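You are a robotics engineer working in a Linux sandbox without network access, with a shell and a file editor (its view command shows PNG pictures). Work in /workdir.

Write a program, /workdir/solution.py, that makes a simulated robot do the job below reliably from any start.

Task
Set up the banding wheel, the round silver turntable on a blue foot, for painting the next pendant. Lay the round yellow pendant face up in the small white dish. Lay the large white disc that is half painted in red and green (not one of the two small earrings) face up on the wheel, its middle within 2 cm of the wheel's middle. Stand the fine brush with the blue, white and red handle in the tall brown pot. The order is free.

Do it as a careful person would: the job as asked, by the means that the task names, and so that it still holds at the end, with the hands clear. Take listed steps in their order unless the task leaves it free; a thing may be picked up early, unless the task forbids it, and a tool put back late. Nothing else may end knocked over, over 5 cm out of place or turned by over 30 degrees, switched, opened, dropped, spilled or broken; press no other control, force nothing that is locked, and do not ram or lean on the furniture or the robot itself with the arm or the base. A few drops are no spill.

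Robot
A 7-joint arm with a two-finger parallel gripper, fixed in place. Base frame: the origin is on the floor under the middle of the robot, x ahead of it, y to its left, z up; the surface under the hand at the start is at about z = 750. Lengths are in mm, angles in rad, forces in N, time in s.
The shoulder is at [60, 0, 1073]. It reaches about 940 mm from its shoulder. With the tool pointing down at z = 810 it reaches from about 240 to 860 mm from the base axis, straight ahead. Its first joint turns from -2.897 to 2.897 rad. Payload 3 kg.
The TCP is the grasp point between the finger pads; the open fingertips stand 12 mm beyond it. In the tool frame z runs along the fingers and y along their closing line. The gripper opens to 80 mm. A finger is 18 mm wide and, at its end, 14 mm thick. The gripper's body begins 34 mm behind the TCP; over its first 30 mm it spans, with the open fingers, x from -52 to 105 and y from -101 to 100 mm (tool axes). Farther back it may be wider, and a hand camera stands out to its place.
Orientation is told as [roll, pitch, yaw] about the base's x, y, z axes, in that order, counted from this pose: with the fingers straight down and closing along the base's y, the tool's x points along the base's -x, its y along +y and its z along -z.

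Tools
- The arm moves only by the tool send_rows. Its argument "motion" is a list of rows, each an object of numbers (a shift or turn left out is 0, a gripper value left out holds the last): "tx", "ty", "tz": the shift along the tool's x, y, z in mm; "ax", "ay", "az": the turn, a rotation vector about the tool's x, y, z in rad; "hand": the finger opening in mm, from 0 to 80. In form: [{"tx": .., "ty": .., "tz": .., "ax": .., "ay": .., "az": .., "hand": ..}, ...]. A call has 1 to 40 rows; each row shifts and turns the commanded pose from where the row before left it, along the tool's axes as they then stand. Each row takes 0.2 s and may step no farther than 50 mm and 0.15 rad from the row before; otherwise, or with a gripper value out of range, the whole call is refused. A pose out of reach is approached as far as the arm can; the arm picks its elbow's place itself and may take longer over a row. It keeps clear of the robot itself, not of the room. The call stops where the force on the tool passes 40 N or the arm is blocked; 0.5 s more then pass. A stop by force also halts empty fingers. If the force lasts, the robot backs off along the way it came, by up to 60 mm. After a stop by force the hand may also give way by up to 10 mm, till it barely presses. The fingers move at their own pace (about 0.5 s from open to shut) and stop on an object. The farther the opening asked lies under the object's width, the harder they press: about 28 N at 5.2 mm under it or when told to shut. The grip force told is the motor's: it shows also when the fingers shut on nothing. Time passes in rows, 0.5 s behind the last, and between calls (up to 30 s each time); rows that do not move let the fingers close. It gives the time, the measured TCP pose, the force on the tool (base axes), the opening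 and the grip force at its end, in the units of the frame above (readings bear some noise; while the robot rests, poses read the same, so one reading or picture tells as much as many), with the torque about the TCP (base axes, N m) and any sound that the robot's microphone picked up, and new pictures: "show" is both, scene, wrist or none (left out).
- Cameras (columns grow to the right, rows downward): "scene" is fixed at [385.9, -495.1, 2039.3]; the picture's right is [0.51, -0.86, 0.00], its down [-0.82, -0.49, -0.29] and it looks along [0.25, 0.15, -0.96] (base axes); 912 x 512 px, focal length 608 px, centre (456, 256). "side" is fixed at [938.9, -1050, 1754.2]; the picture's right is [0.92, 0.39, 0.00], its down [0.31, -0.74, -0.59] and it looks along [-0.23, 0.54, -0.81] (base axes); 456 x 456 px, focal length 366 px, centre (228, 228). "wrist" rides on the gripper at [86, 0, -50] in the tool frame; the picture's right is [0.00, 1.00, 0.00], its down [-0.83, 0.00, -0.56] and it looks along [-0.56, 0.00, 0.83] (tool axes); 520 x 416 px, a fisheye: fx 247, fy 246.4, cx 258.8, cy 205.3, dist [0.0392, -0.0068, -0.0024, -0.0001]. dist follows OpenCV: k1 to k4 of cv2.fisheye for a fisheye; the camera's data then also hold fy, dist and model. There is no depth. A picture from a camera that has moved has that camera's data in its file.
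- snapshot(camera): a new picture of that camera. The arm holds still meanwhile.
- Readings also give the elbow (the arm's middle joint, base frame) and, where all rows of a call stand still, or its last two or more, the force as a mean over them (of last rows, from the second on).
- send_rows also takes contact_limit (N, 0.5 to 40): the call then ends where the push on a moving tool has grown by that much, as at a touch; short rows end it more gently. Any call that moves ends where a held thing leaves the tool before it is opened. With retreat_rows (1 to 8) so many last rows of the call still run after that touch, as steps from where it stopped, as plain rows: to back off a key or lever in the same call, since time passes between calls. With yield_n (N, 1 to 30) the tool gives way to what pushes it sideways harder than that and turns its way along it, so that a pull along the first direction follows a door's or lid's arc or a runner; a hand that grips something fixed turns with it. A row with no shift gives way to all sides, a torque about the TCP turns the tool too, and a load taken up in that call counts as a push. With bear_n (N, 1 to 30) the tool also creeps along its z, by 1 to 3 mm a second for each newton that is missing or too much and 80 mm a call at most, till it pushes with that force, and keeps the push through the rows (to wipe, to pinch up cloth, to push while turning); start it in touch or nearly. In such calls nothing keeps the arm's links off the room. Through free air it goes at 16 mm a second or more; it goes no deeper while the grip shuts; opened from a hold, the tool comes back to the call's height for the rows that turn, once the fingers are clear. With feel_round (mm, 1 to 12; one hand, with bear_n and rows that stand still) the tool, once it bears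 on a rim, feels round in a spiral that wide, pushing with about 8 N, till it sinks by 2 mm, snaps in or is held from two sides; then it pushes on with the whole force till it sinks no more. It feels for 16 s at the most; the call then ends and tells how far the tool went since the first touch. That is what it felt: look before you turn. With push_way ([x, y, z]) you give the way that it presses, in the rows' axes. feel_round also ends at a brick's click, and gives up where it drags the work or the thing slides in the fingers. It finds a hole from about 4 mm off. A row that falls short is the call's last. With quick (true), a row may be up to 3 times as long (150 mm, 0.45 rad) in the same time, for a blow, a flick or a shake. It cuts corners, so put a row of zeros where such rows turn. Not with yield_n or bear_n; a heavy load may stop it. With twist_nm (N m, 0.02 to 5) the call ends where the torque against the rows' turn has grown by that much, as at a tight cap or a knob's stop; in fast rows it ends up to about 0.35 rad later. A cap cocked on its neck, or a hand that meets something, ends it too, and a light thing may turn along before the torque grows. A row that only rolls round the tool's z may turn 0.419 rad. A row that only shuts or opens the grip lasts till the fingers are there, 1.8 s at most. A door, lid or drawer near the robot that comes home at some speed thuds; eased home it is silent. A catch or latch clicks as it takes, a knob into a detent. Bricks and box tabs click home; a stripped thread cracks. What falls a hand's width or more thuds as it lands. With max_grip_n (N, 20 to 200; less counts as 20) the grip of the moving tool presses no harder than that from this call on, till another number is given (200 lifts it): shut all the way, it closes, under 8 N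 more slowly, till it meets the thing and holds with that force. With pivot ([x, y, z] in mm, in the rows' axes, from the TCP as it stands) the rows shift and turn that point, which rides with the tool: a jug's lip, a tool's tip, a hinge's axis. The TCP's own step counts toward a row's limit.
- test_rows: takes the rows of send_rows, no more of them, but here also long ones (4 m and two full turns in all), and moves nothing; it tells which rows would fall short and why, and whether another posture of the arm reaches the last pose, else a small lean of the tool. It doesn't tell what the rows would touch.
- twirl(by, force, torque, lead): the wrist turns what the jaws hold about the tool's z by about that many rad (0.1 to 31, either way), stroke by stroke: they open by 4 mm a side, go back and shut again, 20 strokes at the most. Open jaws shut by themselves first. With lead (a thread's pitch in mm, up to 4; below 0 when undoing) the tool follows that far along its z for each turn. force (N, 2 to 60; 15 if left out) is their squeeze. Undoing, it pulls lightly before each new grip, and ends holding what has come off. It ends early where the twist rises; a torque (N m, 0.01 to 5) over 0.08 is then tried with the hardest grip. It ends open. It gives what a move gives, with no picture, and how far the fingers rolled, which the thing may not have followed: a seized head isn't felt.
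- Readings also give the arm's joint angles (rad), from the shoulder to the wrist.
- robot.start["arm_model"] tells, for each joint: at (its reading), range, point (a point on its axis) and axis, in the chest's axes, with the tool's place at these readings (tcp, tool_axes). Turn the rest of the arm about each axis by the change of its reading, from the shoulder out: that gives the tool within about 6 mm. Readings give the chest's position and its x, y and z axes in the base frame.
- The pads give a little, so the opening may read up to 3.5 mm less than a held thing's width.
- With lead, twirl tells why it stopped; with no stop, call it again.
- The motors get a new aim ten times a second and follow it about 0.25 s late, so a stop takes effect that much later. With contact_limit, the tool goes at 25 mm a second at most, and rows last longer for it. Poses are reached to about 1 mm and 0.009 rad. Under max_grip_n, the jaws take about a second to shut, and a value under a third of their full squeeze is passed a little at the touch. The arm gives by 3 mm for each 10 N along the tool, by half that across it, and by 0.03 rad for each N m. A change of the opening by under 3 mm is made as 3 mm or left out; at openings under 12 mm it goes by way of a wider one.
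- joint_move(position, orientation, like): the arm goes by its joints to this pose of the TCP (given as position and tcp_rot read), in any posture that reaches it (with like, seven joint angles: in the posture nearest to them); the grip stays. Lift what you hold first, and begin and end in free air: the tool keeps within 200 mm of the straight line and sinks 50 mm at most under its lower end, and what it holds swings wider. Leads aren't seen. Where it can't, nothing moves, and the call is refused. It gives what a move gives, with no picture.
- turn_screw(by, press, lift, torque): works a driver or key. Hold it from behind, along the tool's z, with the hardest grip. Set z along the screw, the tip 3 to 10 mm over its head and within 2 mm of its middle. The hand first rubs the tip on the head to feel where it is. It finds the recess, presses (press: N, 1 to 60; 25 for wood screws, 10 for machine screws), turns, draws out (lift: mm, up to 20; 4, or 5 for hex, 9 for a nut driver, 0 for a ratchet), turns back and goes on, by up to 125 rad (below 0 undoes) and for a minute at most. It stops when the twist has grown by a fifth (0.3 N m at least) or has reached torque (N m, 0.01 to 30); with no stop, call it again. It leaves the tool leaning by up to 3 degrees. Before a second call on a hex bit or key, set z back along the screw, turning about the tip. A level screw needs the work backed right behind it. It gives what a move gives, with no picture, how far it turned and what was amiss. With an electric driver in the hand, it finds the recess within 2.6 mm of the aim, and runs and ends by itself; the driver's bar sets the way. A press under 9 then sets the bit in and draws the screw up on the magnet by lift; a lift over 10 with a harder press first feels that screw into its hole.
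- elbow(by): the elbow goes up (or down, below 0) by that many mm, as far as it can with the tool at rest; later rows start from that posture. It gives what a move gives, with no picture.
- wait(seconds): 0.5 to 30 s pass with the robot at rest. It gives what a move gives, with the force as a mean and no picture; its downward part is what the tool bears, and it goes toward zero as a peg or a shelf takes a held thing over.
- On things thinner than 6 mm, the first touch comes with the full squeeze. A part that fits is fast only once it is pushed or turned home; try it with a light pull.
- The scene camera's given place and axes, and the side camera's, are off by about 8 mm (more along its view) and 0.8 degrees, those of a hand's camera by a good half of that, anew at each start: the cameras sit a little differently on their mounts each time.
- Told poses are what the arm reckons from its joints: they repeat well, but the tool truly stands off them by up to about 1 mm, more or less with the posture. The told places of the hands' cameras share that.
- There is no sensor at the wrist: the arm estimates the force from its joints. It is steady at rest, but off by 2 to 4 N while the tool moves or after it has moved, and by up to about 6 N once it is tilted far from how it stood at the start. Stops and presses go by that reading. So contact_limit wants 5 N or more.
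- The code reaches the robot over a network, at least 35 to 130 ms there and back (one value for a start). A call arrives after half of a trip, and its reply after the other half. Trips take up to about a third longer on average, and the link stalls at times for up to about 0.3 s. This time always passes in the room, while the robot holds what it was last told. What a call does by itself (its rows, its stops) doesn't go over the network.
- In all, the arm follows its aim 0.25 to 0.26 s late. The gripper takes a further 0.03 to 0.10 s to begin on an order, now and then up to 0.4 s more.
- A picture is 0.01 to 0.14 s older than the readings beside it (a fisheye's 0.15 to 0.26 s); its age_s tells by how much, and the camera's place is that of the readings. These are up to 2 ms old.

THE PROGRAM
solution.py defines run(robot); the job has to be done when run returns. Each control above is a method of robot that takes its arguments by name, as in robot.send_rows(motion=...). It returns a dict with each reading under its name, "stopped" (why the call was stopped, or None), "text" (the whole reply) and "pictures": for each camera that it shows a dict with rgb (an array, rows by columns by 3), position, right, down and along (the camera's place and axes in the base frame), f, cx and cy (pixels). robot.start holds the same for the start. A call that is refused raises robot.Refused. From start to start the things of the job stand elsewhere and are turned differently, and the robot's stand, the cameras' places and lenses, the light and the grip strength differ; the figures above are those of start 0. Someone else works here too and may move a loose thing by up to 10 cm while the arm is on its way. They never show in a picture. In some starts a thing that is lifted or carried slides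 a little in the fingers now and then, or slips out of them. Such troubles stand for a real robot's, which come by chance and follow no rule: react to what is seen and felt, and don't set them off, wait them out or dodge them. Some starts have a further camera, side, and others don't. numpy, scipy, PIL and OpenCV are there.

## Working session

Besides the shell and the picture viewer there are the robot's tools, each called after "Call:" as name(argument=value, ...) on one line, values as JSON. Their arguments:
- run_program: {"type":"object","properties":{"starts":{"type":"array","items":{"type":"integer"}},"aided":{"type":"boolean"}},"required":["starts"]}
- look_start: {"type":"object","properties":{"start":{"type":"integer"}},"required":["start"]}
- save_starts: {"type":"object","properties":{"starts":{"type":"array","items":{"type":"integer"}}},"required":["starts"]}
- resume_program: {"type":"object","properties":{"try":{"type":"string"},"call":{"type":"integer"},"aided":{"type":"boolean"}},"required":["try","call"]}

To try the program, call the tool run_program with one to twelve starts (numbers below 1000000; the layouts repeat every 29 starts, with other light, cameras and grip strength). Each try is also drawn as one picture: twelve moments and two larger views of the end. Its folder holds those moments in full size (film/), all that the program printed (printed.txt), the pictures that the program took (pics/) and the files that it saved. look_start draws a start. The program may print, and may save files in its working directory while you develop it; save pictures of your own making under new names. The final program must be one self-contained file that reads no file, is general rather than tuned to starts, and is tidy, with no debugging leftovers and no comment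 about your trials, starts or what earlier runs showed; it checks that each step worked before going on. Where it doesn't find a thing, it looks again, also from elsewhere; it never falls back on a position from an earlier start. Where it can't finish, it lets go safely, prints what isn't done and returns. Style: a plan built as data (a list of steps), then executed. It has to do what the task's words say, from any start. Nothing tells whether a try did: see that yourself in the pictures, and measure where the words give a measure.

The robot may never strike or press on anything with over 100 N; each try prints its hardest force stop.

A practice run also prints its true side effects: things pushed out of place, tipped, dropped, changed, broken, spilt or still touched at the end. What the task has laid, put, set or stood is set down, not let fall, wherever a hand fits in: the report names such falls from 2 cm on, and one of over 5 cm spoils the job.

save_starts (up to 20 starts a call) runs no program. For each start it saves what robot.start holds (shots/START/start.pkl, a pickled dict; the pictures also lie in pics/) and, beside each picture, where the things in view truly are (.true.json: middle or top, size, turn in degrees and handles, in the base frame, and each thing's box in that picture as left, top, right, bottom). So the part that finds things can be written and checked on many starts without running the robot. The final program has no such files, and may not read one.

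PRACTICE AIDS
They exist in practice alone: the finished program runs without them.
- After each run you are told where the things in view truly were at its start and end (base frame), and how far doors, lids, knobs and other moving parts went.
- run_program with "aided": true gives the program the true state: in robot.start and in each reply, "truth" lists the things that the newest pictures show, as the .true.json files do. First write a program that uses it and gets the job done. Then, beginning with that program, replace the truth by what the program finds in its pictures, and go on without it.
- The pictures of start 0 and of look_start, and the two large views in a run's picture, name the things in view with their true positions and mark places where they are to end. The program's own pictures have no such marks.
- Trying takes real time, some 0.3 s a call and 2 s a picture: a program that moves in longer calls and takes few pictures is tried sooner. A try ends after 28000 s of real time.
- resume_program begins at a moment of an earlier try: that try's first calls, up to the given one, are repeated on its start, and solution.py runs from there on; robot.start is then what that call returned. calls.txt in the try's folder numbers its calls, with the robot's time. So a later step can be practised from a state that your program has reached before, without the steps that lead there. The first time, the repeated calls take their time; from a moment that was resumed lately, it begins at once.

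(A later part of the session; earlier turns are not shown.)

```bash
cd /workdir && cat src/a_head.py src/c_pose.py src/b_vision.py
```

```text
"""Sets up the banding wheel for the next pendant.

The yellow pendant goes into the white dish, the half-painted disc onto the middle of the wheel, and the
fine brush, bristles up, into the brown pot. Lengths are in mm, angles in rad, positions in the base frame.
"""
from dataclasses import dataclass, replace
from functools import cached_property
from itertools import product
from typing import Callable

import cv2
import numpy as np
from scipy.optimize import least_squares
from scipy.spatial.transform import Rotation

TABLE = 750.0
SHOULDER = np.array([60.0, 0.0, 1073.0])
UP = np.array([0.0, 0.0, 1.0])
NIP = np.array([0.0, 0.0, 10.0])    # where the fingertips hold a thin thing, in the tool's frame


class Trouble(Exception):
    """Something did not go as expected; the step is begun anew."""


class Missing(Trouble):
    """A thing was searched for all over the table, in vain."""


# ---------------------------------------------------------------------------------------------- geometry

def heading(angle):
    """Level unit vector(s) at that angle from the base's x."""
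    angle = np.asarray(angle, float)
    return np.stack([np.cos(angle), np.sin(angle), np.zeros_like(angle)], -1)


def angle_of(vector):
    return float(np.arctan2(vector[1], vector[0]))


def wrap(angle, low=-np.pi):
    return (angle - low) % (2 * np.pi) + low


def at_height(point, z):
    return np.array([point[0], point[1], z], float)


def apart(a, b):
    """Level distance between two points."""
    return float(np.hypot(a[0] - b[0], a[1] - b[1]))


def bearing(point):
    """Direction of a point as seen from the shoulder."""
    return angle_of(point - SHOULDER)


@dataclass(frozen=True)
class Pose:
    """A pose of the tool. At yaw 0 the camera is on the robot's side of the hand; tilt above 0 raises it."""
    point: np.ndarray
    yaw: float
    tilt: float = 0.0
    roll: float = 0.0

    @property
    def angles(self):
        return np.array([self.yaw, self.tilt, self.roll])

    @cached_property
    def axes(self):
        return Rotation.from_euler("ZYX", [self.yaw, np.pi + self.tilt, self.roll]).as_matrix()

    def to_base(self, points):
        return self.point + np.asarray(points) @ self.axes.T

    def to_tool(self, points):
        return (points - self.point) @ self.axes

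    def shifted(self, shift):
        return Pose(self.point + shift, *self.angles)

    def raised_to(self, z):
        return self.shifted(UP * (z - self.point[2]))

    def toward(self, other, share):
        return Pose(self.point + share * (other.point - self.point),
                    *(self.angles + share * (other.angles - self.angles)))

    def drawn_in(self, reach):
        """This pose, moved toward the robot till it is no farther out than reach."""
        return self.shifted(-heading(bearing(self.point)) * max(0.0, apart(self.point, SHOULDER) - reach))

    def is_near(self, other):
        return np.linalg.norm(self.point - other.point) < 4 and np.abs(self.axes - other.axes).max() < 0.02

    @staticmethod
    def from_axes(point, axes):
        yaw, tilt, roll = Rotation.from_matrix(np.diag([-1.0, 1.0, -1.0]) @ axes).as_euler("ZYX")
        return Pose(np.array(point, float), -yaw, tilt, roll)


# ----------------------------------------------------------------------------------------------- pictures

class View:
    """A picture with its camera. A wrist picture also knows the hand and its load, which hide part of it."""

    def __init__(self, picture, tool=None, opening=80.0, mount_error=np.zeros(6), load=None):
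        self.picture, self.tool, self.opening, self.load = picture, tool, opening, load
        self.origin = np.array(picture["position"], float)
        self.axes = np.array([picture["right"], picture["down"], picture["along"]], float).T
        if tool is not None:
            self.origin = self.origin + tool.axes @ mount_error[:3]
            self.axes = Rotation.from_rotvec(tool.axes @ mount_error[3:]).as_matrix() @ self.axes
        self.focus = np.array([picture["f"], picture.get("fy", picture["f"])])
        self.centre = np.array([picture["cx"], picture["cy"]])
        self.fisheye = picture.get("model") == "fisheye"

    @cached_property
    def rgb(self):
        """The picture with its colour cast taken out and its middling grey at 100."""
        rgb = self.picture["rgb"].astype(np.float32)
        plain = rgb[::4, ::4].reshape(-1, 3)
        return rgb * (100 / np.median(plain[plain.sum(1) > 45], 0))

    def bend(self, angle):
        return angle * np.polyval([*self.picture["dist"][::-1], 1.0], angle ** 2)

    def project(self, points):
        local = (points - self.origin) @ self.axes
        across, depth = local[..., :2], local[..., 2:]
        if not self.fisheye:
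            return self.centre + self.focus * across / np.maximum(depth, 1.0)
        off = np.linalg.norm(across, axis=-1, keepdims=True) + 1e-9
        return self.centre + self.focus * self.bend(np.minimum(np.arctan2(off, depth), 1.5)) * across / off

    def on_level(self, pixels, z):
        """Where the rays through these pixels meet the level z."""
        across = (pixels - self.centre) / self.focus
        if self.fisheye:
            off = np.linalg.norm(across, axis=-1, keepdims=True) + 1e-9
            angles = np.linspace(0, 1.4, 300)
            across = across / off * np.tan(np.interp(off, self.bend(angles), angles))
        rays = across @ self.axes[:, :2].T + self.axes[:, 2]
        return self.origin + rays * (z - self.origin[2]) / rays[..., 2:]

    def sample(self, points, image=None):
        pixels = self.project(points).astype(np.float32)
        grid = pixels.reshape(-1, pixels.shape[-2], 2)
        values = cv2.remap(self.rgb if image is None else image, grid, None, cv2.INTER_LINEAR,
                           borderMode=cv2.BORDER_REPLICATE)
        return values.reshape(points.shape[:-1] + values.shape[2:])

    def sees(self, points):
        """Which points lie in the picture and are not hidden by the hand."""
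        pixels = self.project(points)
        seen = ((pixels > 2) & (pixels < np.array(self.picture["rgb"].shape[1::-1]) - 3)).all(-1)
        if self.tool is None:
            return seen
        seen &= np.linalg.norm((pixels - self.centre) / self.focus, axis=-1) < 1.08
        eye = self.tool.to_tool(self.origin)
        rays = self.tool.to_tool(points) - eye
        for x in (10.0, -10.0):
            crossing = eye + rays * (x - eye[0]) / np.minimum(rays[..., :1], -1e-3)
            beyond_pad, z = np.abs(crossing[..., 1]) - self.opening / 2, crossing[..., 2]
            seen &= ~((z < 15) & (beyond_pad > np.where(z < -6, 2 - z / 2, -2)) & (beyond_pad < 32))
        if isinstance(self.load, Round):
            crossing = eye + rays * (NIP[2] - eye[2]) / np.maximum(rays[..., 2:], 1e-3)
            seen &= np.linalg.norm(crossing[..., :2], axis=-1) > self.load.radius + 6
        return seen & ~behind_gripper(rays)


def behind_gripper(rays):
    """Which rays from the wrist camera (in the tool's axes) end on the gripper's body."""
    return rays[..., 2] < -0.29 * rays[..., 0]


def level_grid(centre, half, step):
    """A square of points on the level of centre, indexed [x, y]."""
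    offsets = np.arange(-half, half + step / 2, step)
    return centre + np.stack([*np.meshgrid(offsets, offsets, indexing="ij"), np.zeros((len(offsets),) * 2)], -1)


def tint(rgb, strong, weak):
    """By what share the weakest of the strong channels stands over the strongest of the weak ones."""
    return (rgb[..., strong].min(-1) - rgb[..., weak].max(-1)) / (rgb.max(-1) + 25)


def red(rgb):
    return tint(rgb, [0], [1, 2])


def green(rgb):
    return tint(rgb, [1], [0, 2])


def blue(rgb):
    return tint(rgb, [2], [0])


def yellow(rgb):
    return tint(rgb, [0, 1], [2])


def light(rgb):
    return 0.5 * np.log((rgb.max(-1) + 25) / 125)


def pink(rgb):
    return rgb @ [0.5, -1.0, 0.5] / (rgb.max(-1) + 25)


def off_grey(rgb):
    """How far a colour is toward green or pink, which neither the wood nor a tint of the light makes."""
    return np.abs(pink(rgb))


def painted(rgb):
    """White or coloured paint, as against the dark table and the bluish silver of the wheel."""
    return light(rgb) - 0.7 * np.maximum(blue(rgb), 0) + 1.5 * off_grey(rgb)


def tan(rgb):
    """Bare light wood, as of the blanks and of the pendants' backs."""
    return light(rgb) - blue(rgb)


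def pale(rgb):
    """White or silver; against the brown table it comes out somewhat blue."""
    return (light(rgb) > 0) & (off_grey(rgb) < 0.1) & (blue(rgb) > -0.12) & (blue(rgb) < 0.48)


# ------------------------------------------------------------------------------------------- round things

@dataclass(frozen=True)
class Round:
    """A round thing: its size, what sets it off against its ground, and a test of the colours on its top."""
    name: str
    radius: float
    height: float
    stands_out: Callable
    looks_right: Callable
    wall: float = 0.0
    foot_radius: float = 0.0
    size_slack: float = 0.09

    @property
    def back(self):
        """A pendant lying face down, which only its size tells from the blanks."""
        return replace(self, stands_out=tan, looks_right=is_bare, size_slack=0.015)

    @property
    def opening(self):
        return min(80.0, 2 * self.radius + 18)

    @property
    def grip_widths(self):
        return 2 * self.radius - 4.5, 2 * self.radius + 2

    def footprint(self, sighting, margin):
        return sighting.centre + (self.radius + margin) * AROUND

    def find(self, view, around, half):
        return find_round(view, self, around, half)


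def is_wheel(rgb, ring):
    return np.mean(pale(rgb[ring > 0.5])) > 0.6


def is_dish(rgb, ring):
    return np.mean(pale(rgb[ring > 0.75])) > 0.6


def is_pot(rgb, ring):
    wall = rgb[ring > 0.8]
    return (np.median(red(wall)) > 0.17 and np.median(yellow(wall)) > 0.02
            and np.percentile(light(rgb), 15) < -0.1)


def is_pendant(rgb, ring):
    return np.mean((yellow(rgb) > 0.38) & (np.abs(tint(rgb, [0], [1])) < 0.25)) > 0.7


def is_disc(rgb, ring):
    white = np.median(rgb.reshape(-1, 3), 0)
    paint = rgb * (200 / white)
    return pale(white) and 0.04 < np.mean(red(paint) > 0.2) < 0.3 and 0.015 < np.mean(green(paint) > 0.05) < 0.3


def is_bare(rgb, ring):
    return np.mean((yellow(rgb) > 0.04) & (yellow(rgb) < 0.3) & (off_grey(rgb) < 0.1) & (tan(rgb) > 0.15)) > 0.85


WHEEL = Round("banding wheel", 75.0, 54.0, light, is_wheel, size_slack=0.17)
DISH = Round("white dish", 44.0, 26.0, light, is_dish)
POT = Round("brown pot", 36.0, 95.0, red, is_pot, wall=95.0, foot_radius=33.0)
PENDANT = Round("yellow pendant", 28.0, 3.0, yellow, is_pendant)
DISC = Round("half-painted disc", 33.0, 3.0, painted, is_disc)
FLOOR = 4.0    # height of the floor inside the dish and the pot
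LEVEL = (0.0, 0.0, 0.0)    # the tip, as a rotation vector, of a thing that lies flat
AROUND = heading(np.linspace(0, 2 * np.pi, 72, endpoint=False))


@dataclass
class Sighting:
    """Where a thing was seen: the middle of its top (or of the brush), and how well the picture fitted."""
    centre: np.ndarray
    quality: float
    edge: np.ndarray = None
    along: np.ndarray = None
    face_up: bool = True
    tip: tuple = LEVEL


def outline(view, thing, centre, spokes):
    """The thing's silhouette, drawn in the plane of its top: one point for each spoke."""
    rim = centre + thing.radius * spokes
    if not thing.wall:
        return rim
    drop = view.origin[2] - centre[2]
    foot = centre - thing.wall * UP + thing.foot_radius * spokes
    foot = view.origin + (foot - view.origin) * drop / (drop + thing.wall)
    return np.where((((foot - rim) * spokes).sum(1) > 0)[:, None], foot, rim)


def fit_round(view, thing, centre, tip=LEVEL):
    """Fits the thing's silhouette to the edges in the picture, starting from centre."""
    blur = max(1.0, np.linalg.norm(centre - view.origin) / view.focus[0])
    plane, swell = Rotation.from_rotvec(tip), 0.0
    spokes = plane.apply(AROUND)
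    for reach in (8.0, 5.0, 3.0):
        offsets = np.arange(-reach - 2 * blur, reach + 2 * blur, blur / 3)
        line = outline(view, thing, centre, spokes)
        points = line[:, None] + spokes[:, None] * (offsets + swell)[:, None]
        profile = cv2.GaussianBlur(thing.stands_out(view.sample(points)), (7, 1), 1.2)
        fall = profile[:, :-6] - profile[:, 6:]
        place = offsets[3:-3][fall.argmax(1)] + swell
        seen = view.sees(points[:, [0, -1]]).all(1)
        sharp = seen & (fall.max(1) > 0.05)
        if sharp.sum() < 20:
            return None
        model = np.c_[AROUND[:, :2], np.ones(len(AROUND))]
        shift = least_squares(lambda s: [*(model[sharp] @ s - place[sharp]), *[0.15 * s[2]] * 20],
                              [0, 0, swell], loss="cauchy", f_scale=0.6 * blur).x
        centre, swell = centre + plane.apply([*shift[:2], 0]), shift[2]
    fits = sharp & (np.abs(model @ shift - place) < 0.5 + 0.7 * blur)
    rings = np.sqrt(np.linspace(0.02, 0.85, 14))
    top = centre + spokes[:, None] * (rings * (thing.radius + swell))[:, None]
    top_seen = view.sees(top)
    if (abs(swell) > thing.size_slack * thing.radius + 0.5 * blur or fits.sum() < max(26, 0.6 * seen.sum())
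            or top_seen[:, -1].sum() < 8
            or not thing.looks_right(view.sample(top)[top_seen], np.broadcast_to(rings, top.shape[:2])[top_seen])):
        return None
    quality = fits.mean() - abs(swell) / thing.radius
    return Sighting(centre, quality, edge=view.project((line + spokes * place[:, None])[fits]), tip=tip)


def find_round(view, thing, around, half):
    """All sightings of the thing within half of around, which lies on the level of its top; the best first."""
    step = 2.0 if half < 250 else 3.0
    grid = level_grid(around, half + thing.radius, step)
    score = cv2.GaussianBlur(thing.stands_out(view.sample(grid)), (0, 0), 0.7)
    score[~view.sees(grid)] = np.nan
    pad = int(thing.radius / step) + 6
    score = np.pad(score, pad, constant_values=np.nan)

    def shifted(offset):
        i, j = pad + np.rint(offset[:2] / step).astype(int)
        return score[i:i + grid.shape[0], j:j + grid.shape[1]]

    gap = 3 + 0.04 * thing.radius
    votes = sum(np.nan_to_num(np.clip(shifted(way * (thing.radius - gap)) - shifted(way * (thing.radius + gap)),
                                      -0.05, 0.12)) for way in AROUND[::2]) / (36 * 0.12)
    votes = cv2.GaussianBlur(votes, (0, 0), 1.0)
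    found = []
    for _ in range(12):
        peak = np.unravel_index(votes.argmax(), votes.shape)
        if votes[peak] < 0.25:
            break
        found.append(fit_round(view, thing, grid[peak]))
        votes[np.linalg.norm(grid - grid[peak], axis=-1) < 0.7 * thing.radius] = 0
    return sorted(filter(None, found), key=lambda sighting: -sighting.quality)


def fit_leaning(view, thing, seed):
    """Fits a pendant, seen about in line with seed, that has one edge on the table and leans on something."""
    image = cv2.GaussianBlur(thing.stands_out(view.rgb), (0, 0), 0.8)
    middle, tip = seed, np.zeros(3)
    for step, count in ((1.0, 4), (0.5, 2), (0.25, 2), (0.12, 2)):
        square = level_grid(np.zeros(3), count * step, step).reshape(-1, 3)
        middles, tips = middle + 3 * square, tip + 0.22 * square
        heights = TABLE + thing.height + thing.radius * np.sin(np.linalg.norm(tips, axis=1))
        shares = (heights - view.origin[2]) / (seed[2] - view.origin[2])
        centres = view.origin + shares[:, None, None] * (middles - view.origin)
        spokes = np.einsum("tij,sj->tsi", Rotation.from_rotvec(tips).as_matrix(), AROUND[::2])
        inside, outside = (view.sample(centres[:, :, None] + (thing.radius + side * (1 + 2 * step)) * spokes[:, None],
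                                       image) for side in (-1, 1))
        contrast = np.clip(inside - outside, -0.05, 0.35).sum(-1)
        best_tip, best_middle = np.unravel_index(contrast.argmax(), contrast.shape)
        middle, tip, centre = middles[best_middle], tips[best_tip], centres[best_tip, best_middle]
    return fit_round(view, thing, centre, tip)


def find_leaning(view, thing, around, half):
    """All sightings of the leaning pendant within half of around."""
    grid = level_grid(at_height(around, TABLE + 12), half, 3.0)
    score = thing.stands_out(view.sample(grid))
    blobs = (cv2.GaussianBlur(score, (0, 0), 5) - cv2.GaussianBlur(score, (0, 0), 10)) * view.sees(grid)
    found = []
    for _ in range(6):
        seed = grid[np.unravel_index(blobs.argmax(), blobs.shape)]
        found.append(fit_leaning(view, thing, seed))
        blobs[np.linalg.norm(grid - seed, axis=-1) < 0.7 * thing.radius] = 0
    return list(filter(None, found))


def rim_is_there(view, thing, centre):
    """Whether what a close view shows of a pale rim is where it should be."""
    across = centre + AROUND[:, None] * (thing.radius + np.array([-4.0, -2.5, -1.0, 0.5, 8.0]))[:, None]
    shade = light(view.sample(across))[view.sees(across).all(1)]
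    return len(shade) < 5 or np.mean(shade[:, :-1].max(1) - shade[:, -1] > 0.05) > 0.55


def pot_is_there(view, centre):
    """Whether what shows of the pot's mouth past the fingers is brown or dark."""
    mouth = centre + AROUND[:, None] * np.arange(9, 31, 3)[:, None]
    rgb = view.sample(mouth)[view.sees(mouth) & (np.abs(view.tool.to_tool(mouth)[..., 1]) > 6)]
    return len(rgb) < 5 or np.mean((red(rgb) > 0.2) | (light(rgb) < -0.4)) > 0.7


def fit_mount(views, edges, centre):
    """The wrist camera's mounting error that makes the wheel's edge one and the same circle in all views."""
    def misfit(unknown):
        middle = centre + [*unknown[6:], 0]
        off = [np.linalg.norm(View(view.picture, view.tool, mount_error=unknown[:6]).on_level(edge, centre[2])
                              - middle, axis=1) - WHEEL.radius for view, edge in zip(views, edges)]
        return np.concatenate([*off, unknown[:3] / 10, unknown[3:6] / 0.01])

    fit = least_squares(misfit, np.zeros(8), loss="soft_l1", x_scale=[1, 1, 1, 0.01, 0.01, 0.01, 1, 1])
    return fit.x[:6], centre + [*fit.x[6:], 0], float(np.sqrt(np.mean(fit.fun[:-6] ** 2)))
```

```bash
cd /workdir && cat src/d_brush.py src/e_clutter.py src/f_arm.py
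```

```text
# ---------------------------------------------------------------------------------------------- the brush

@dataclass(frozen=True)
class Rod:
    """The brush. Places on it are counted from its middle toward the bristles."""
    name: str = "fine brush"
    half_length: float = 95.0
    height: float = 2.5
    opening: float = 17.0
    grip_widths: tuple = (1.8, 8.0)

    def footprint(self, sighting, margin):
        places, sides = np.meshgrid(np.linspace(-1, 1, 31) * (self.half_length + margin), [-margin, 0, margin])
        return (sighting.centre + np.outer(places, sighting.along) + np.outer(sides, np.cross(UP, sighting.along)))

    def find(self, view, around, half):
        return find_brush(view, around, half)


BRUSH = Rod()
RED_BAND, WHITE_BAND, BLUE_BAND = BANDS = (red, -95, -47), (light, -47, 32), (blue, 32, 67)


def band_strip(view, band, centre, along, across):
    """A band's colour at the places of it that the view shows (rows), at these offsets to its left (columns)."""
    colour, first, last = band
    places = np.arange(first + 3, last - 2, 1.0)
    middle = centre + places[:, None] * along
    seen = view.sees(middle)
    strip = cv2.blur(colour(view.sample(middle[:, None] + across[:, None] * np.cross(UP, along))), (1, 7))
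    return places[seen], strip[seen]


def band_contrast(view, band, centre, along):
    """How well the band stands out as a thin line over most of its length; None if it is out of sight."""
    places, strip = band_strip(view, band, centre, along, np.arange(-7.0, 8.0))
    if len(places) < 12:
        return None
    return np.percentile(strip[:, 6:9].max(1) - np.maximum(strip[:, :3].min(1), strip[:, -3:].min(1)), 35)


def fit_brush(view, centre, along):
    """Fits the brush's line to its red and blue bands, and its place on that line to their ends."""
    across = np.arange(-12, 12.1, 0.5)
    for _ in range(3):
        marks = []
        for band in (RED_BAND, BLUE_BAND):
            places, strip = band_strip(view, band, centre, along, across)
            if len(places) < 12:
                return None
            profile = np.convolve(np.median(strip, 0), np.hanning(9), "same")
            ridge = profile[14:-14] - np.maximum(profile[4:-24], profile[24:-4])
            marks.append((places.mean(), across[14:-14][ridge.argmax()]))
        slope, side = np.polyfit(*np.transpose(marks), 1)
        centre, along = centre + side * np.cross(UP, along), heading(angle_of(along) + slope)
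        places = np.arange(-125, 100, 0.5)
        line = view.sample(centre + places[:, None] * along)
        shifts, match = np.arange(-20, 20, 0.5), 0
        for colour, first, last in (RED_BAND, BLUE_BAND):
            total = np.cumsum(colour(line))
            for end, sign in ((first, 1), (last, -1)):
                before, at, after = (np.interp(end + shifts + step, places, total) for step in (-8, 0, 8))
                match = match + sign * (after - 2 * at + before)
        centre = centre + shifts[match.argmax()] * along
    on_red, on_white, on_blue = (band_contrast(view, band, centre, along) or 0.0 for band in BANDS)
    quality = min(on_red, on_blue, 4 * on_white)
    return Sighting(centre, quality, along=along) if quality > 0.07 else None


def find_brush(view, around, half):
    """All sightings of the lying brush within half of around; the best first."""
    step = 1.5 if half < 250 else 2.0
    grid = level_grid(around, half + BRUSH.half_length, step)
    rgb, seen = view.sample(grid), view.sees(grid)
    wide = cv2.getStructuringElement(cv2.MORPH_ELLIPSE, (7, 7))
    thin = {colour: seen * np.minimum(cv2.morphologyEx(cv2.GaussianBlur(colour(rgb), (0, 0), 0.7),
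                                                       cv2.MORPH_TOPHAT, wide), 0.15)
            for colour in (red, light, blue)}
    seeds = np.argwhere((thin[blue] > 0.04) & (thin[blue] == cv2.dilate(thin[blue], np.ones((2, 2)))))
    seeds = seeds[np.argsort(-thin[blue][tuple(seeds.T)])[:3000]]
    if not len(seeds):
        return []
    ways = heading(np.radians(np.arange(0, 360, 1.5)))
    seed_place = np.mean(BLUE_BAND[1:])

    def strength(colour, first, last):
        cells = [(seeds[:, None] + ways[:, :2] * (place - seed_place) / step).astype(np.float32)
                 for place in np.linspace(first + 4, last - 4, 6)]
        values = [cv2.remap(thin[colour], cell[..., 1], cell[..., 0], cv2.INTER_LINEAR) for cell in cells]
        return (np.mean(values, 0) + np.min(values, 0)) / 2

    score = np.minimum(strength(*RED_BAND), strength(*BLUE_BAND)) * (0.03 + strength(*WHITE_BAND))
    found = []
    for _ in range(8):
        seed, way = np.unravel_index(score.argmax(), score.shape)
        found.append(fit_brush(view, grid[tuple(seeds[seed])] - seed_place * ways[way], ways[way]))
        score[np.linalg.norm(seeds - seeds[seed], axis=1) * step < 30] = 0
    return sorted(filter(None, found), key=lambda sighting: -sighting.quality)


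class HeldBrush:
    """How the brush sits in the fingers: held near a place on it, with its bristles toward the camera.

    Its droop is the angle, from the tool's -x toward its z, at which the handle leaves the fingers. The brush can
    swing there, so each view adds to a belief over all droops, in which a change of droop has its price.
    """
    MARKS = ((pink, *RED_BAND[1:], 4), (*WHITE_BAND, 1), (*BLUE_BAND, 1), (lambda rgb: -pink(rgb), 84, 96, 1))
    SWING_PRICE = 40.0

    def __init__(self, place, droop):
        self.place = place
        self.droops = np.arange(droop, 1.5, 0.017)
        self.belief = -self.SWING_PRICE * (self.droops > droop)

    @property
    def droop(self):
        return self.droops[self.belief.argmax()]

    @property
    def end(self):
        """Where the end of the handle is, in the tool's frame."""
        return NIP + (BRUSH.half_length + self.place) * np.array([-np.cos(self.droop), 0, np.sin(self.droop)])

    def watch(self, view):
        slides, places = np.arange(-24, 19, 3.0), np.arange(-95, 95.1, 2.5)
        to_bristles = np.stack([np.cos(self.droops), 0 * self.droops, -np.sin(self.droops)], -1)
        axis = NIP + to_bristles[:, None, None] * (places - self.place - slides[:, None])[..., None]
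        pixels = view.project(view.tool.to_base(axis))
        weight = np.minimum(np.linalg.norm(np.gradient(pixels, axis=2), axis=-1), 4.0)
        weight *= ~behind_gripper(axis - view.tool.to_tool(view.origin))
        matches = []
        for aside in (-1.0, 0.0, 1.0):
            middle, left, right = (view.sample(view.tool.to_base(axis + [0, aside + y, 0])) for y in (0, -4.5, 4.5))
            match = -0.14 * (slides + 2) ** 2
            for colour, first, last, worth in self.MARKS:
                ridge = colour(middle) - np.maximum(colour(left), colour(right))
                evidence = (np.clip(ridge / 0.04, 0, 2.9) - 1) * weight
                match = match + worth * evidence[..., (places >= first) & (places < last)].sum(2)
            matches.append(match.max(1))
        self.belief = np.maximum(self.belief, self.belief.max() - self.SWING_PRICE) + np.max(matches, 0)


def brush_stands_in(view, pot):
    """Whether the brush's white and blue bands show on some line from the pot's floor over its rim."""
    foot = at_height(pot, TABLE + FLOOR)[None, None] + 27 * AROUND[::2, None]
    along = pot + 28 * heading(np.linspace(0, 2 * np.pi, 144)) - foot
    along /= np.linalg.norm(along, axis=-1, keepdims=True)
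    across = np.cross(along, pot - view.origin)
    across /= np.linalg.norm(across, axis=-1, keepdims=True) + 1e-9
    contrasts = []
    for colour, first, last in ((light, -10, WHITE_BAND[2]), BLUE_BAND):
        places = BRUSH.half_length + np.linspace(first + 6, last - 6, 6)
        line = foot[:, :, None] + along[:, :, None] * places[:, None]
        middle, left, right = (colour(view.sample(line + across[:, :, None] * side)) for side in (0, -6, 6))
        contrasts.append(np.median(middle - np.maximum(left, right), -1))
    return np.min(contrasts, 0).max() > 0.12


# ------------------------------------------------------------------------------------------------ clutter

class Clutter:
    """Where something stands on the table: at the points through which no view sees bare table."""

    def __init__(self, views, without):
        self.views = views
        self.masks = [self.covered(view, without) for view in views]

    @staticmethod
    def covered(view, without):
        rgb = cv2.GaussianBlur(view.rgb, (0, 0), 1.0)
        crack = cv2.morphologyEx(light(rgb), cv2.MORPH_BLACKHAT, np.ones((13, 13)))
        mask = ((off_grey(rgb) > 0.06) | (np.abs(blue(rgb)) > 0.3) | (light(rgb) > 0.2) | (tan(rgb) > 0.24)
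                | (crack > 0.17))
        mask = cv2.morphologyEx(mask.astype(np.uint8), cv2.MORPH_CLOSE, np.ones((5, 5)))
        cv2.fillConvexPoly(mask, cv2.convexHull(np.rint(view.project(without)).astype(np.int32)), 0)
        return mask.astype(np.float32)

    def at(self, points):
        """1 where a point is taken or was not seen, 0 where it is free."""
        return np.min([np.where(view.sees(points), view.sample(points, mask), 1.0)
                       for view, mask in zip(self.views, self.masks)], 0)


# ------------------------------------------------------------------------------------------------ the arm

def box_surface(xs, ys, zs):
    """Points about 9 mm apart on the faces of a box."""
    ticks = [np.linspace(low, high, int((high - low) / 9) + 2) for low, high in (xs, ys, zs)]
    points = np.stack(np.meshgrid(*ticks), -1).reshape(-1, 3)
    return points[((points == points.min(0)) | (points == points.max(0))).any(1)]


HAND_BODY = np.vstack([box_surface((-32, 32), (-102, 102), (-106, -34)),
                       box_surface((-52, -32), (-22, 22), (-80, -34)),
                       box_surface((32, 105), (-18, 18), (-70, -34))])


def fingers(opening):
    one = np.vstack([box_surface((-9, 9), (opening / 2, opening / 2 + 14), (-6, 12)),
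                     box_surface((-9, 9), (opening / 2, opening / 2 + 28), (-34, -14))])
    return np.vstack([one, one * [1, -1, 1]])


def wrist_at(pose):
    """The middle of the wrist: 207 mm behind the TCP and 88 mm off the tool's axis, toward the shoulder."""
    toward = pose.to_tool(SHOULDER)[:2]
    return pose.to_base([*(88 * toward / np.linalg.norm(toward)), -207])


def stretch(pose):
    return float(np.linalg.norm(wrist_at(pose) - SHOULDER))


def wrist_underside(pose):
    wrist = wrist_at(pose)
    return wrist - 54 * UP + level_grid(np.zeros(3), 75, 25).reshape(-1, 3) - 20 * heading(bearing(wrist))


class Slip(Trouble):
    def __init__(self, thing):
        super().__init__(f"the {thing.name} left the fingers")
        self.thing = thing


class Arm:
    """Moves the tool through poses, and knows what the fingers hold."""

    def __init__(self, robot):
        self.robot = robot
        self.reading = robot.start
        self.load = None

    @property
    def pose(self):
        turn = Rotation.from_euler("xyz", self.reading["tcp_rot"]).as_matrix()
        pose = Pose.from_axes(self.reading["position"], turn @ np.diag([-1.0, 1.0, -1.0]))
        return Pose(pose.point, wrap(pose.yaw, bearing(pose.point) - 2.35), pose.tilt, pose.roll)

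    @property
    def opening(self):
        return self.reading["width"]

    @property
    def is_twisted(self):
        """Whether the elbow has drifted far round to one side, which costs reach."""
        return abs(self.reading["joint angles"][2]) > 1.1

    def untwist(self):
        """Takes the posture that the arm began in; the tool has to be near where it began."""
        start = self.robot.start
        self.reading = self.robot.joint_move(position=list(start["position"]), orientation=list(start["tcp_rot"]),
                                             like=list(start["joint angles"]))

    def rows(self, goals, paces, turn_pace=0.1, ramp=()):
        """Rows that lead through the goals, each at its pace in mm a row; ramp eases every start and stop."""
        rows, here = [], self.pose
        for goal, pace in zip(goals, np.broadcast_to(paces, len(goals))):
            span = max(np.linalg.norm(goal.point - here.point) / pace,
                       np.linalg.norm(goal.angles - here.angles) / turn_pace)
            steps = np.array([*ramp, *[1.0] * (int(max(0, span - 2 * sum(ramp))) + 1), *ramp[::-1]])
            for there in [here.toward(goal, share) for share in np.cumsum(steps) / steps.sum()]:
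                turn = Rotation.from_matrix(here.axes.T @ there.axes).as_rotvec()
                rows.append(dict(zip(("tx", "ty", "tz", "ax", "ay", "az"),
                                     map(float, [*here.to_tool(there.point), *turn]))))
                here = there
        return rows

    def can_follow(self, *goals):
        return "every row is in reach" in self.robot.test_rows(motion=self.rows(goals, 120, 0.35))

    def send(self, rows, **options):
        """Runs the rows; tells whether they ran to their end."""
        self.reading = self.robot.send_rows(motion=rows, **options)
        if self.load and not self.grips(self.load):
            lost, self.load = self.load, None
            raise Slip(lost)
        return not self.reading["stopped"]

    def grips(self, thing):
        narrowest, widest = thing.grip_widths
        return narrowest < self.opening < widest

    def move(self, *goals):
        """Goes through the goals in free air."""
        rows = self.rows(goals, *((25, 0.1) if self.load else (40, 0.13)), ramp=(0.25, 0.6))
        for first in range(0, len(rows), 40):
            if not self.send(rows[first:first + 40]):
                raise Trouble(f"the arm stopped: {self.reading['stopped']}")

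    def lower(self, pose, beyond=0.0):
        """Feels its way down to the pose, and so much beyond; returns how far above the pose it came to rest.

        The force reading jumps when a move begins, so an early touch counts once it is felt twice at one height.
        """
        gap = np.inf
        for _ in range(6):
            near = [pose.shifted(6 * UP)] if beyond and self.pose.point[2] > pose.point[2] + 8 else []
            rows = self.rows([*near, pose.shifted(-beyond * UP)], [*[5.0] * len(near), 1.5 if beyond else 5.0])
            arrived = self.send(rows[:40], contact_limit=6) and len(rows) <= 40
            before, gap = gap, self.pose.point[2] - pose.point[2]
            if arrived or gap < 1.5 or before - gap < 1.5:
                break
        if arrived and gap + beyond > 1.5:
            self.send(self.rows([self.pose.shifted((gap + beyond) * UP)], 5.0))    # takes the pressure off
        return gap

    def set_fingers(self, opening):
        self.load = None
        if abs(opening - self.opening) > 2:
            self.send([{"hand": float(opening)}])

    def grip(self, thing):
        self.send([{"hand": thing.grip_widths[1] + 4}, {"hand": 0.0}, {}])
        if not self.grips(thing):
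            width = self.opening
            self.set_fingers(thing.opening)
            raise Trouble(f"the fingers closed to {width:.0f} mm, which is not the {thing.name}")
        self.load = thing

    def picture(self):
        self.send([{}], show="wrist")
        return self.reading["pictures"]["wrist"]
```

```bash
cd /workdir && cat src/g_bench.py
```

```text
# ----------------------------------------------------------------------------------- looking and getting about

WHEEL_TOP = TABLE + WHEEL.height
HOLDERS = (WHEEL, DISH, POT)


class Bench:
    """What is known of the things on the table, and the ways to look for them and to move above them."""

    def __init__(self, robot):
        self.robot, self.arm = robot, Arm(robot)
        self.home = self.arm.pose
        self.overviews = {name: View(picture) for name, picture in robot.start["pictures"].items() if name != "wrist"}
        self.mount_error = np.zeros(6)
        self.view = None
        self.known = {}
        self.skyline = TABLE + POT.height
        self.hang = 0.0
        self.failed_grasps = []
        self.fallen = set()

    def clear_height(self, pose):
        """The height at which the hand, turned like this, passes over everything, even if the brush swings down."""
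        depth = -(np.vstack([HAND_BODY, fingers(80)]) @ pose.axes[2]).min()
        return self.skyline + 20 + max(depth, self.hang if self.arm.load is BRUSH else 0.0)

    def route(self, begin, end):
        """The best way to carry a load between two points: its cost, and at what share and shift it bends.

        It keeps off the wheel, the dish and the pot, so that a load that slips falls on the table.
        """
        inward = heading(angle_of(end - begin) + np.pi / 2)
        inward *= np.sign(inward @ (SHOULDER - begin))
        bends = [(share, aside * inward) for aside in range(0, 221, 20) for share in (0.5, 0.3, 0.7, 0.1, 0.9)]
        points = np.array([begin + share * (end - begin) + shift for share, shift in bends])
        costs = np.where(np.linalg.norm((points - SHOULDER)[:, :2], axis=1) < 360, 50.0, 0.0)
        for stop in (begin, end):
            track, over = np.linspace(points, stop, 20), np.zeros(len(points))
            for holder in HOLDERS:
                if holder in self.known and apart(begin, self.known[holder].centre) > holder.radius:
                    gap = np.linalg.norm((track - self.known[holder].centre)[..., :2], axis=-1) - holder.radius
                    over += np.maximum(55 - gap, 0).mean(0)
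            costs += np.linalg.norm(points - stop, axis=1) / 100 * (1 + over / 6)
        best = np.argmin(costs + [0.1 * shift.any() for _, shift in bends])
        return costs[best], *bends[best]

    def detour(self, begin, end):
        if not self.arm.load or apart(begin.point, end.point) < 150:
            return []
        _, share, shift = self.route(begin.point, end.point)
        return [begin.toward(end, share).shifted(shift)] if shift.any() else []

    def way_to(self, goal):
        """Up, and across to the goal or to where it is safe above it; far out, the hand comes in to turn."""
        here, shares = self.arm.pose, np.linspace(0, 1, 9)
        height = max(self.clear_height(here.toward(goal, share)) for share in shares)
        begin, end = (pose.raised_to(max(height, pose.point[2])) for pose in (here, goal))
        way = [begin] if here.point[2] < height - 3 else []
        if max(stretch(begin.toward(end, share)) for share in shares) > max(695, stretch(begin), stretch(end)) + 1:
            inner = begin.drawn_in(570), end.drawn_in(570)
            return [*way, inner[0], *self.detour(*inner), inner[1], end]
        return [*way, *self.detour(begin, end), end]

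    def travel(self, goal):
        way = self.way_to(goal)
        if not way[-1].is_near(self.arm.pose):
            self.arm.move(*way)

    def straighten(self):
        if self.arm.is_twisted and not self.arm.load:
            self.travel(self.home)
            self.arm.untwist()

    def look(self):
        """Takes a picture from the wrist, and keeps track of the wheel, the dish and the pot if they are near."""
        self.view = View(self.arm.picture(), self.arm.pose, self.arm.opening, self.mount_error, self.arm.load)
        for holder in HOLDERS:
            if holder in self.known and apart(self.view.origin, self.known[holder].centre) < 250:
                self.spot(self.view, holder, self.known[holder].centre)
        return self.view

    def look_at(self, place, turn=0.0):
        """Looks down on a place from a little nearer the robot, with the hand turned by so much."""
        way = bearing(place)
        height = max(895, place[2] + 100, self.clear_height(Pose(place, way)))
        reach = apart(place, SHOULDER) - 0.4 * (height - place[2] - 90)
        self.travel(Pose(at_height(SHOULDER + heading(way) * np.clip(reach, 330, 750), height), way + turn))
        return self.look()

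    def ground(self, point):
        on_wheel = WHEEL in self.known and apart(point, self.known[WHEEL].centre) < WHEEL.radius
        return WHEEL_TOP if on_wheel else TABLE

    def find_lying(self, view, thing, around, half):
        return [sighting for level in (TABLE, WHEEL_TOP)
                for sighting in thing.find(view, at_height(around, level + thing.height), half)
                if self.ground(sighting.centre) == level]

    def find_fallen(self, view, thing, around, half):
        """Sightings of a pendant that has come to lie face down, or to lean on something."""
        backs, leaning = self.find_lying(view, thing.back, around, half), find_leaning(view, thing, around, half)
        return [*(replace(each, face_up=False) for each in backs if each.quality > 0.8),
                *(each for each in leaning if np.linalg.norm(each.tip) > 0.1)]

    def spot(self, view, thing, around, half=130):
        """Finds the thing near a place in a wrist view and notes where it is; None if it is not there."""
        if thing in HOLDERS:
            found = thing.find(view, at_height(around, TABLE + thing.height), half)
        else:
            found = self.find_lying(view, thing, around, half)
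        if thing in self.fallen and not any(sighting.quality > 0.9 for sighting in found):
            found += self.find_fallen(view, thing, around, half)
        if not found:
            return None
        self.known[thing] = max(found, key=lambda sighting: sighting.quality)
        return self.known[thing]

    def hints(self, thing):
        """Places where the fixed cameras seem to show the thing."""
        for looks in [thing, thing.back] if thing in self.fallen else [thing]:
            for view in self.overviews.values():
                found = looks.find(view, at_height(SHOULDER + [450, 0, 0], TABLE + thing.height), 750)
                yield from [each.centre for each in found if 300 < apart(each.centre, SHOULDER) < 900][:2]

    def places_to_look(self, thing):
        """Where it was last; where the fixed cameras show it, with the arm here and there; then everywhere."""
        if thing in self.known:
            yield self.known[thing].centre
        else:
            yield from self.hints(thing)
        for arm_aside in (False, True):
            if arm_aside:
                self.travel(self.home)
            self.overviews = {name: View(self.robot.snapshot(camera=name)["pictures"][name]) for name in self.overviews}
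            yield from self.hints(thing)
        for reach, angles in ((640, np.linspace(-1.0, 1.2, 7)), (420, np.linspace(1.2, -1.0, 5))):
            yield from (at_height(SHOULDER + reach * heading(angle), TABLE + 100) for angle in angles)

    def views_of(self, thing):
        """Locates the thing, and gives that view of it and then, as they are asked for, two from other sides."""
        centre = self.locate(thing).centre
        yield self.view
        yield from (self.look_at(centre, turn) for turn in (-1.3, 1.4))

    def locate(self, thing):
        """Searches for the thing till the wrist camera has seen it from close above."""
        if not self.arm.load:
            self.arm.set_fingers(80)
        for place in self.places_to_look(thing):
            self.straighten()
            sighting = self.spot(self.look_at(place), thing, place, 240)
            if sighting and apart(sighting.centre, place) > 70:
                sighting = self.spot(self.look_at(sighting.centre), thing, sighting.centre)
            if sighting:
                return sighting
        raise Missing(f"the {thing.name} is nowhere to be seen")

    def survey(self, thing):
        """Looks at a lying thing from three sides; returns where it is and what stands around it."""
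        views, sightings = [], []
        for view in self.views_of(thing):
            views.append(view)
            sightings += filter(None, [self.spot(view, thing, self.known[thing].centre)])
            if sightings and sightings[0].centre[2] > WHEEL_TOP:
                return sightings[0], None
        centres = np.array([sighting.centre for sighting in sightings])
        if not sightings or np.ptp(centres, axis=0).max() > 9:
            raise Trouble(f"the {thing.name} has moved")
        mean = self.known[thing] = replace(max(sightings, key=lambda each: each.quality), centre=centres.mean(0))
        return mean, Clutter(views, thing.footprint(mean, 5))

    def room_for(self, points, but=None):
        """The least distance from these points to the wheel, the dish and the pot."""
        room = np.inf
        for holder in HOLDERS:
            if holder in self.known and holder is not but:
                centre = self.known[holder].centre
                aside = np.linalg.norm(points[:, :2] - centre[:2], axis=1) - holder.radius
                room = min(room, np.hypot(np.maximum(aside, 0), np.maximum(points[:, 2] - centre[2], 0)).min())
        return room

    def rate(self, pose, opening, clutter=None, touching=None):
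        """The cost of a pose for being far out or close to other things; infinite if it cannot be taken."""
        if stretch(pose) > 719:
            return np.inf
        body, tips = pose.to_base(HAND_BODY), pose.to_base(fingers(opening + 4))
        room = min(self.room_for(np.vstack([body, wrist_underside(pose)])), self.room_for(tips, but=touching),
                   body[:, 2].min() - TABLE)
        if room < 5:
            return np.inf
        cost = (np.maximum([(stretch(pose) - 675) / 12, (stretch(pose) - 706) / 2, (30 - room) / 6], 0) ** 2).sum()
        cost += 8 * sum(apart(pose.point, failed.point) < 10 and abs(np.sin(pose.yaw - failed.yaw)) < 0.4
                        for failed in self.failed_grasps)
        for points, weight in ((tips, 1.0), (body - 4 * UP, 0.3)):
            low = points[points[:, 2] < TABLE + 42]
            if clutter and len(low):
                cost += weight * clutter.at(np.maximum(low, [-np.inf, -np.inf, TABLE + 2])).sum()
        return cost

    def choose(self, options, what):
        """The cheapest of the (cost, pose, ...) options that the arm can get to."""
        for option in sorted((option for option in options if option[0] < np.inf), key=lambda o: o[0])[:25]:
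            if self.arm.can_follow(*self.way_to(option[1]), option[1]):
                return option[1:]
        raise Trouble(f"the hand cannot get at {what}")
```

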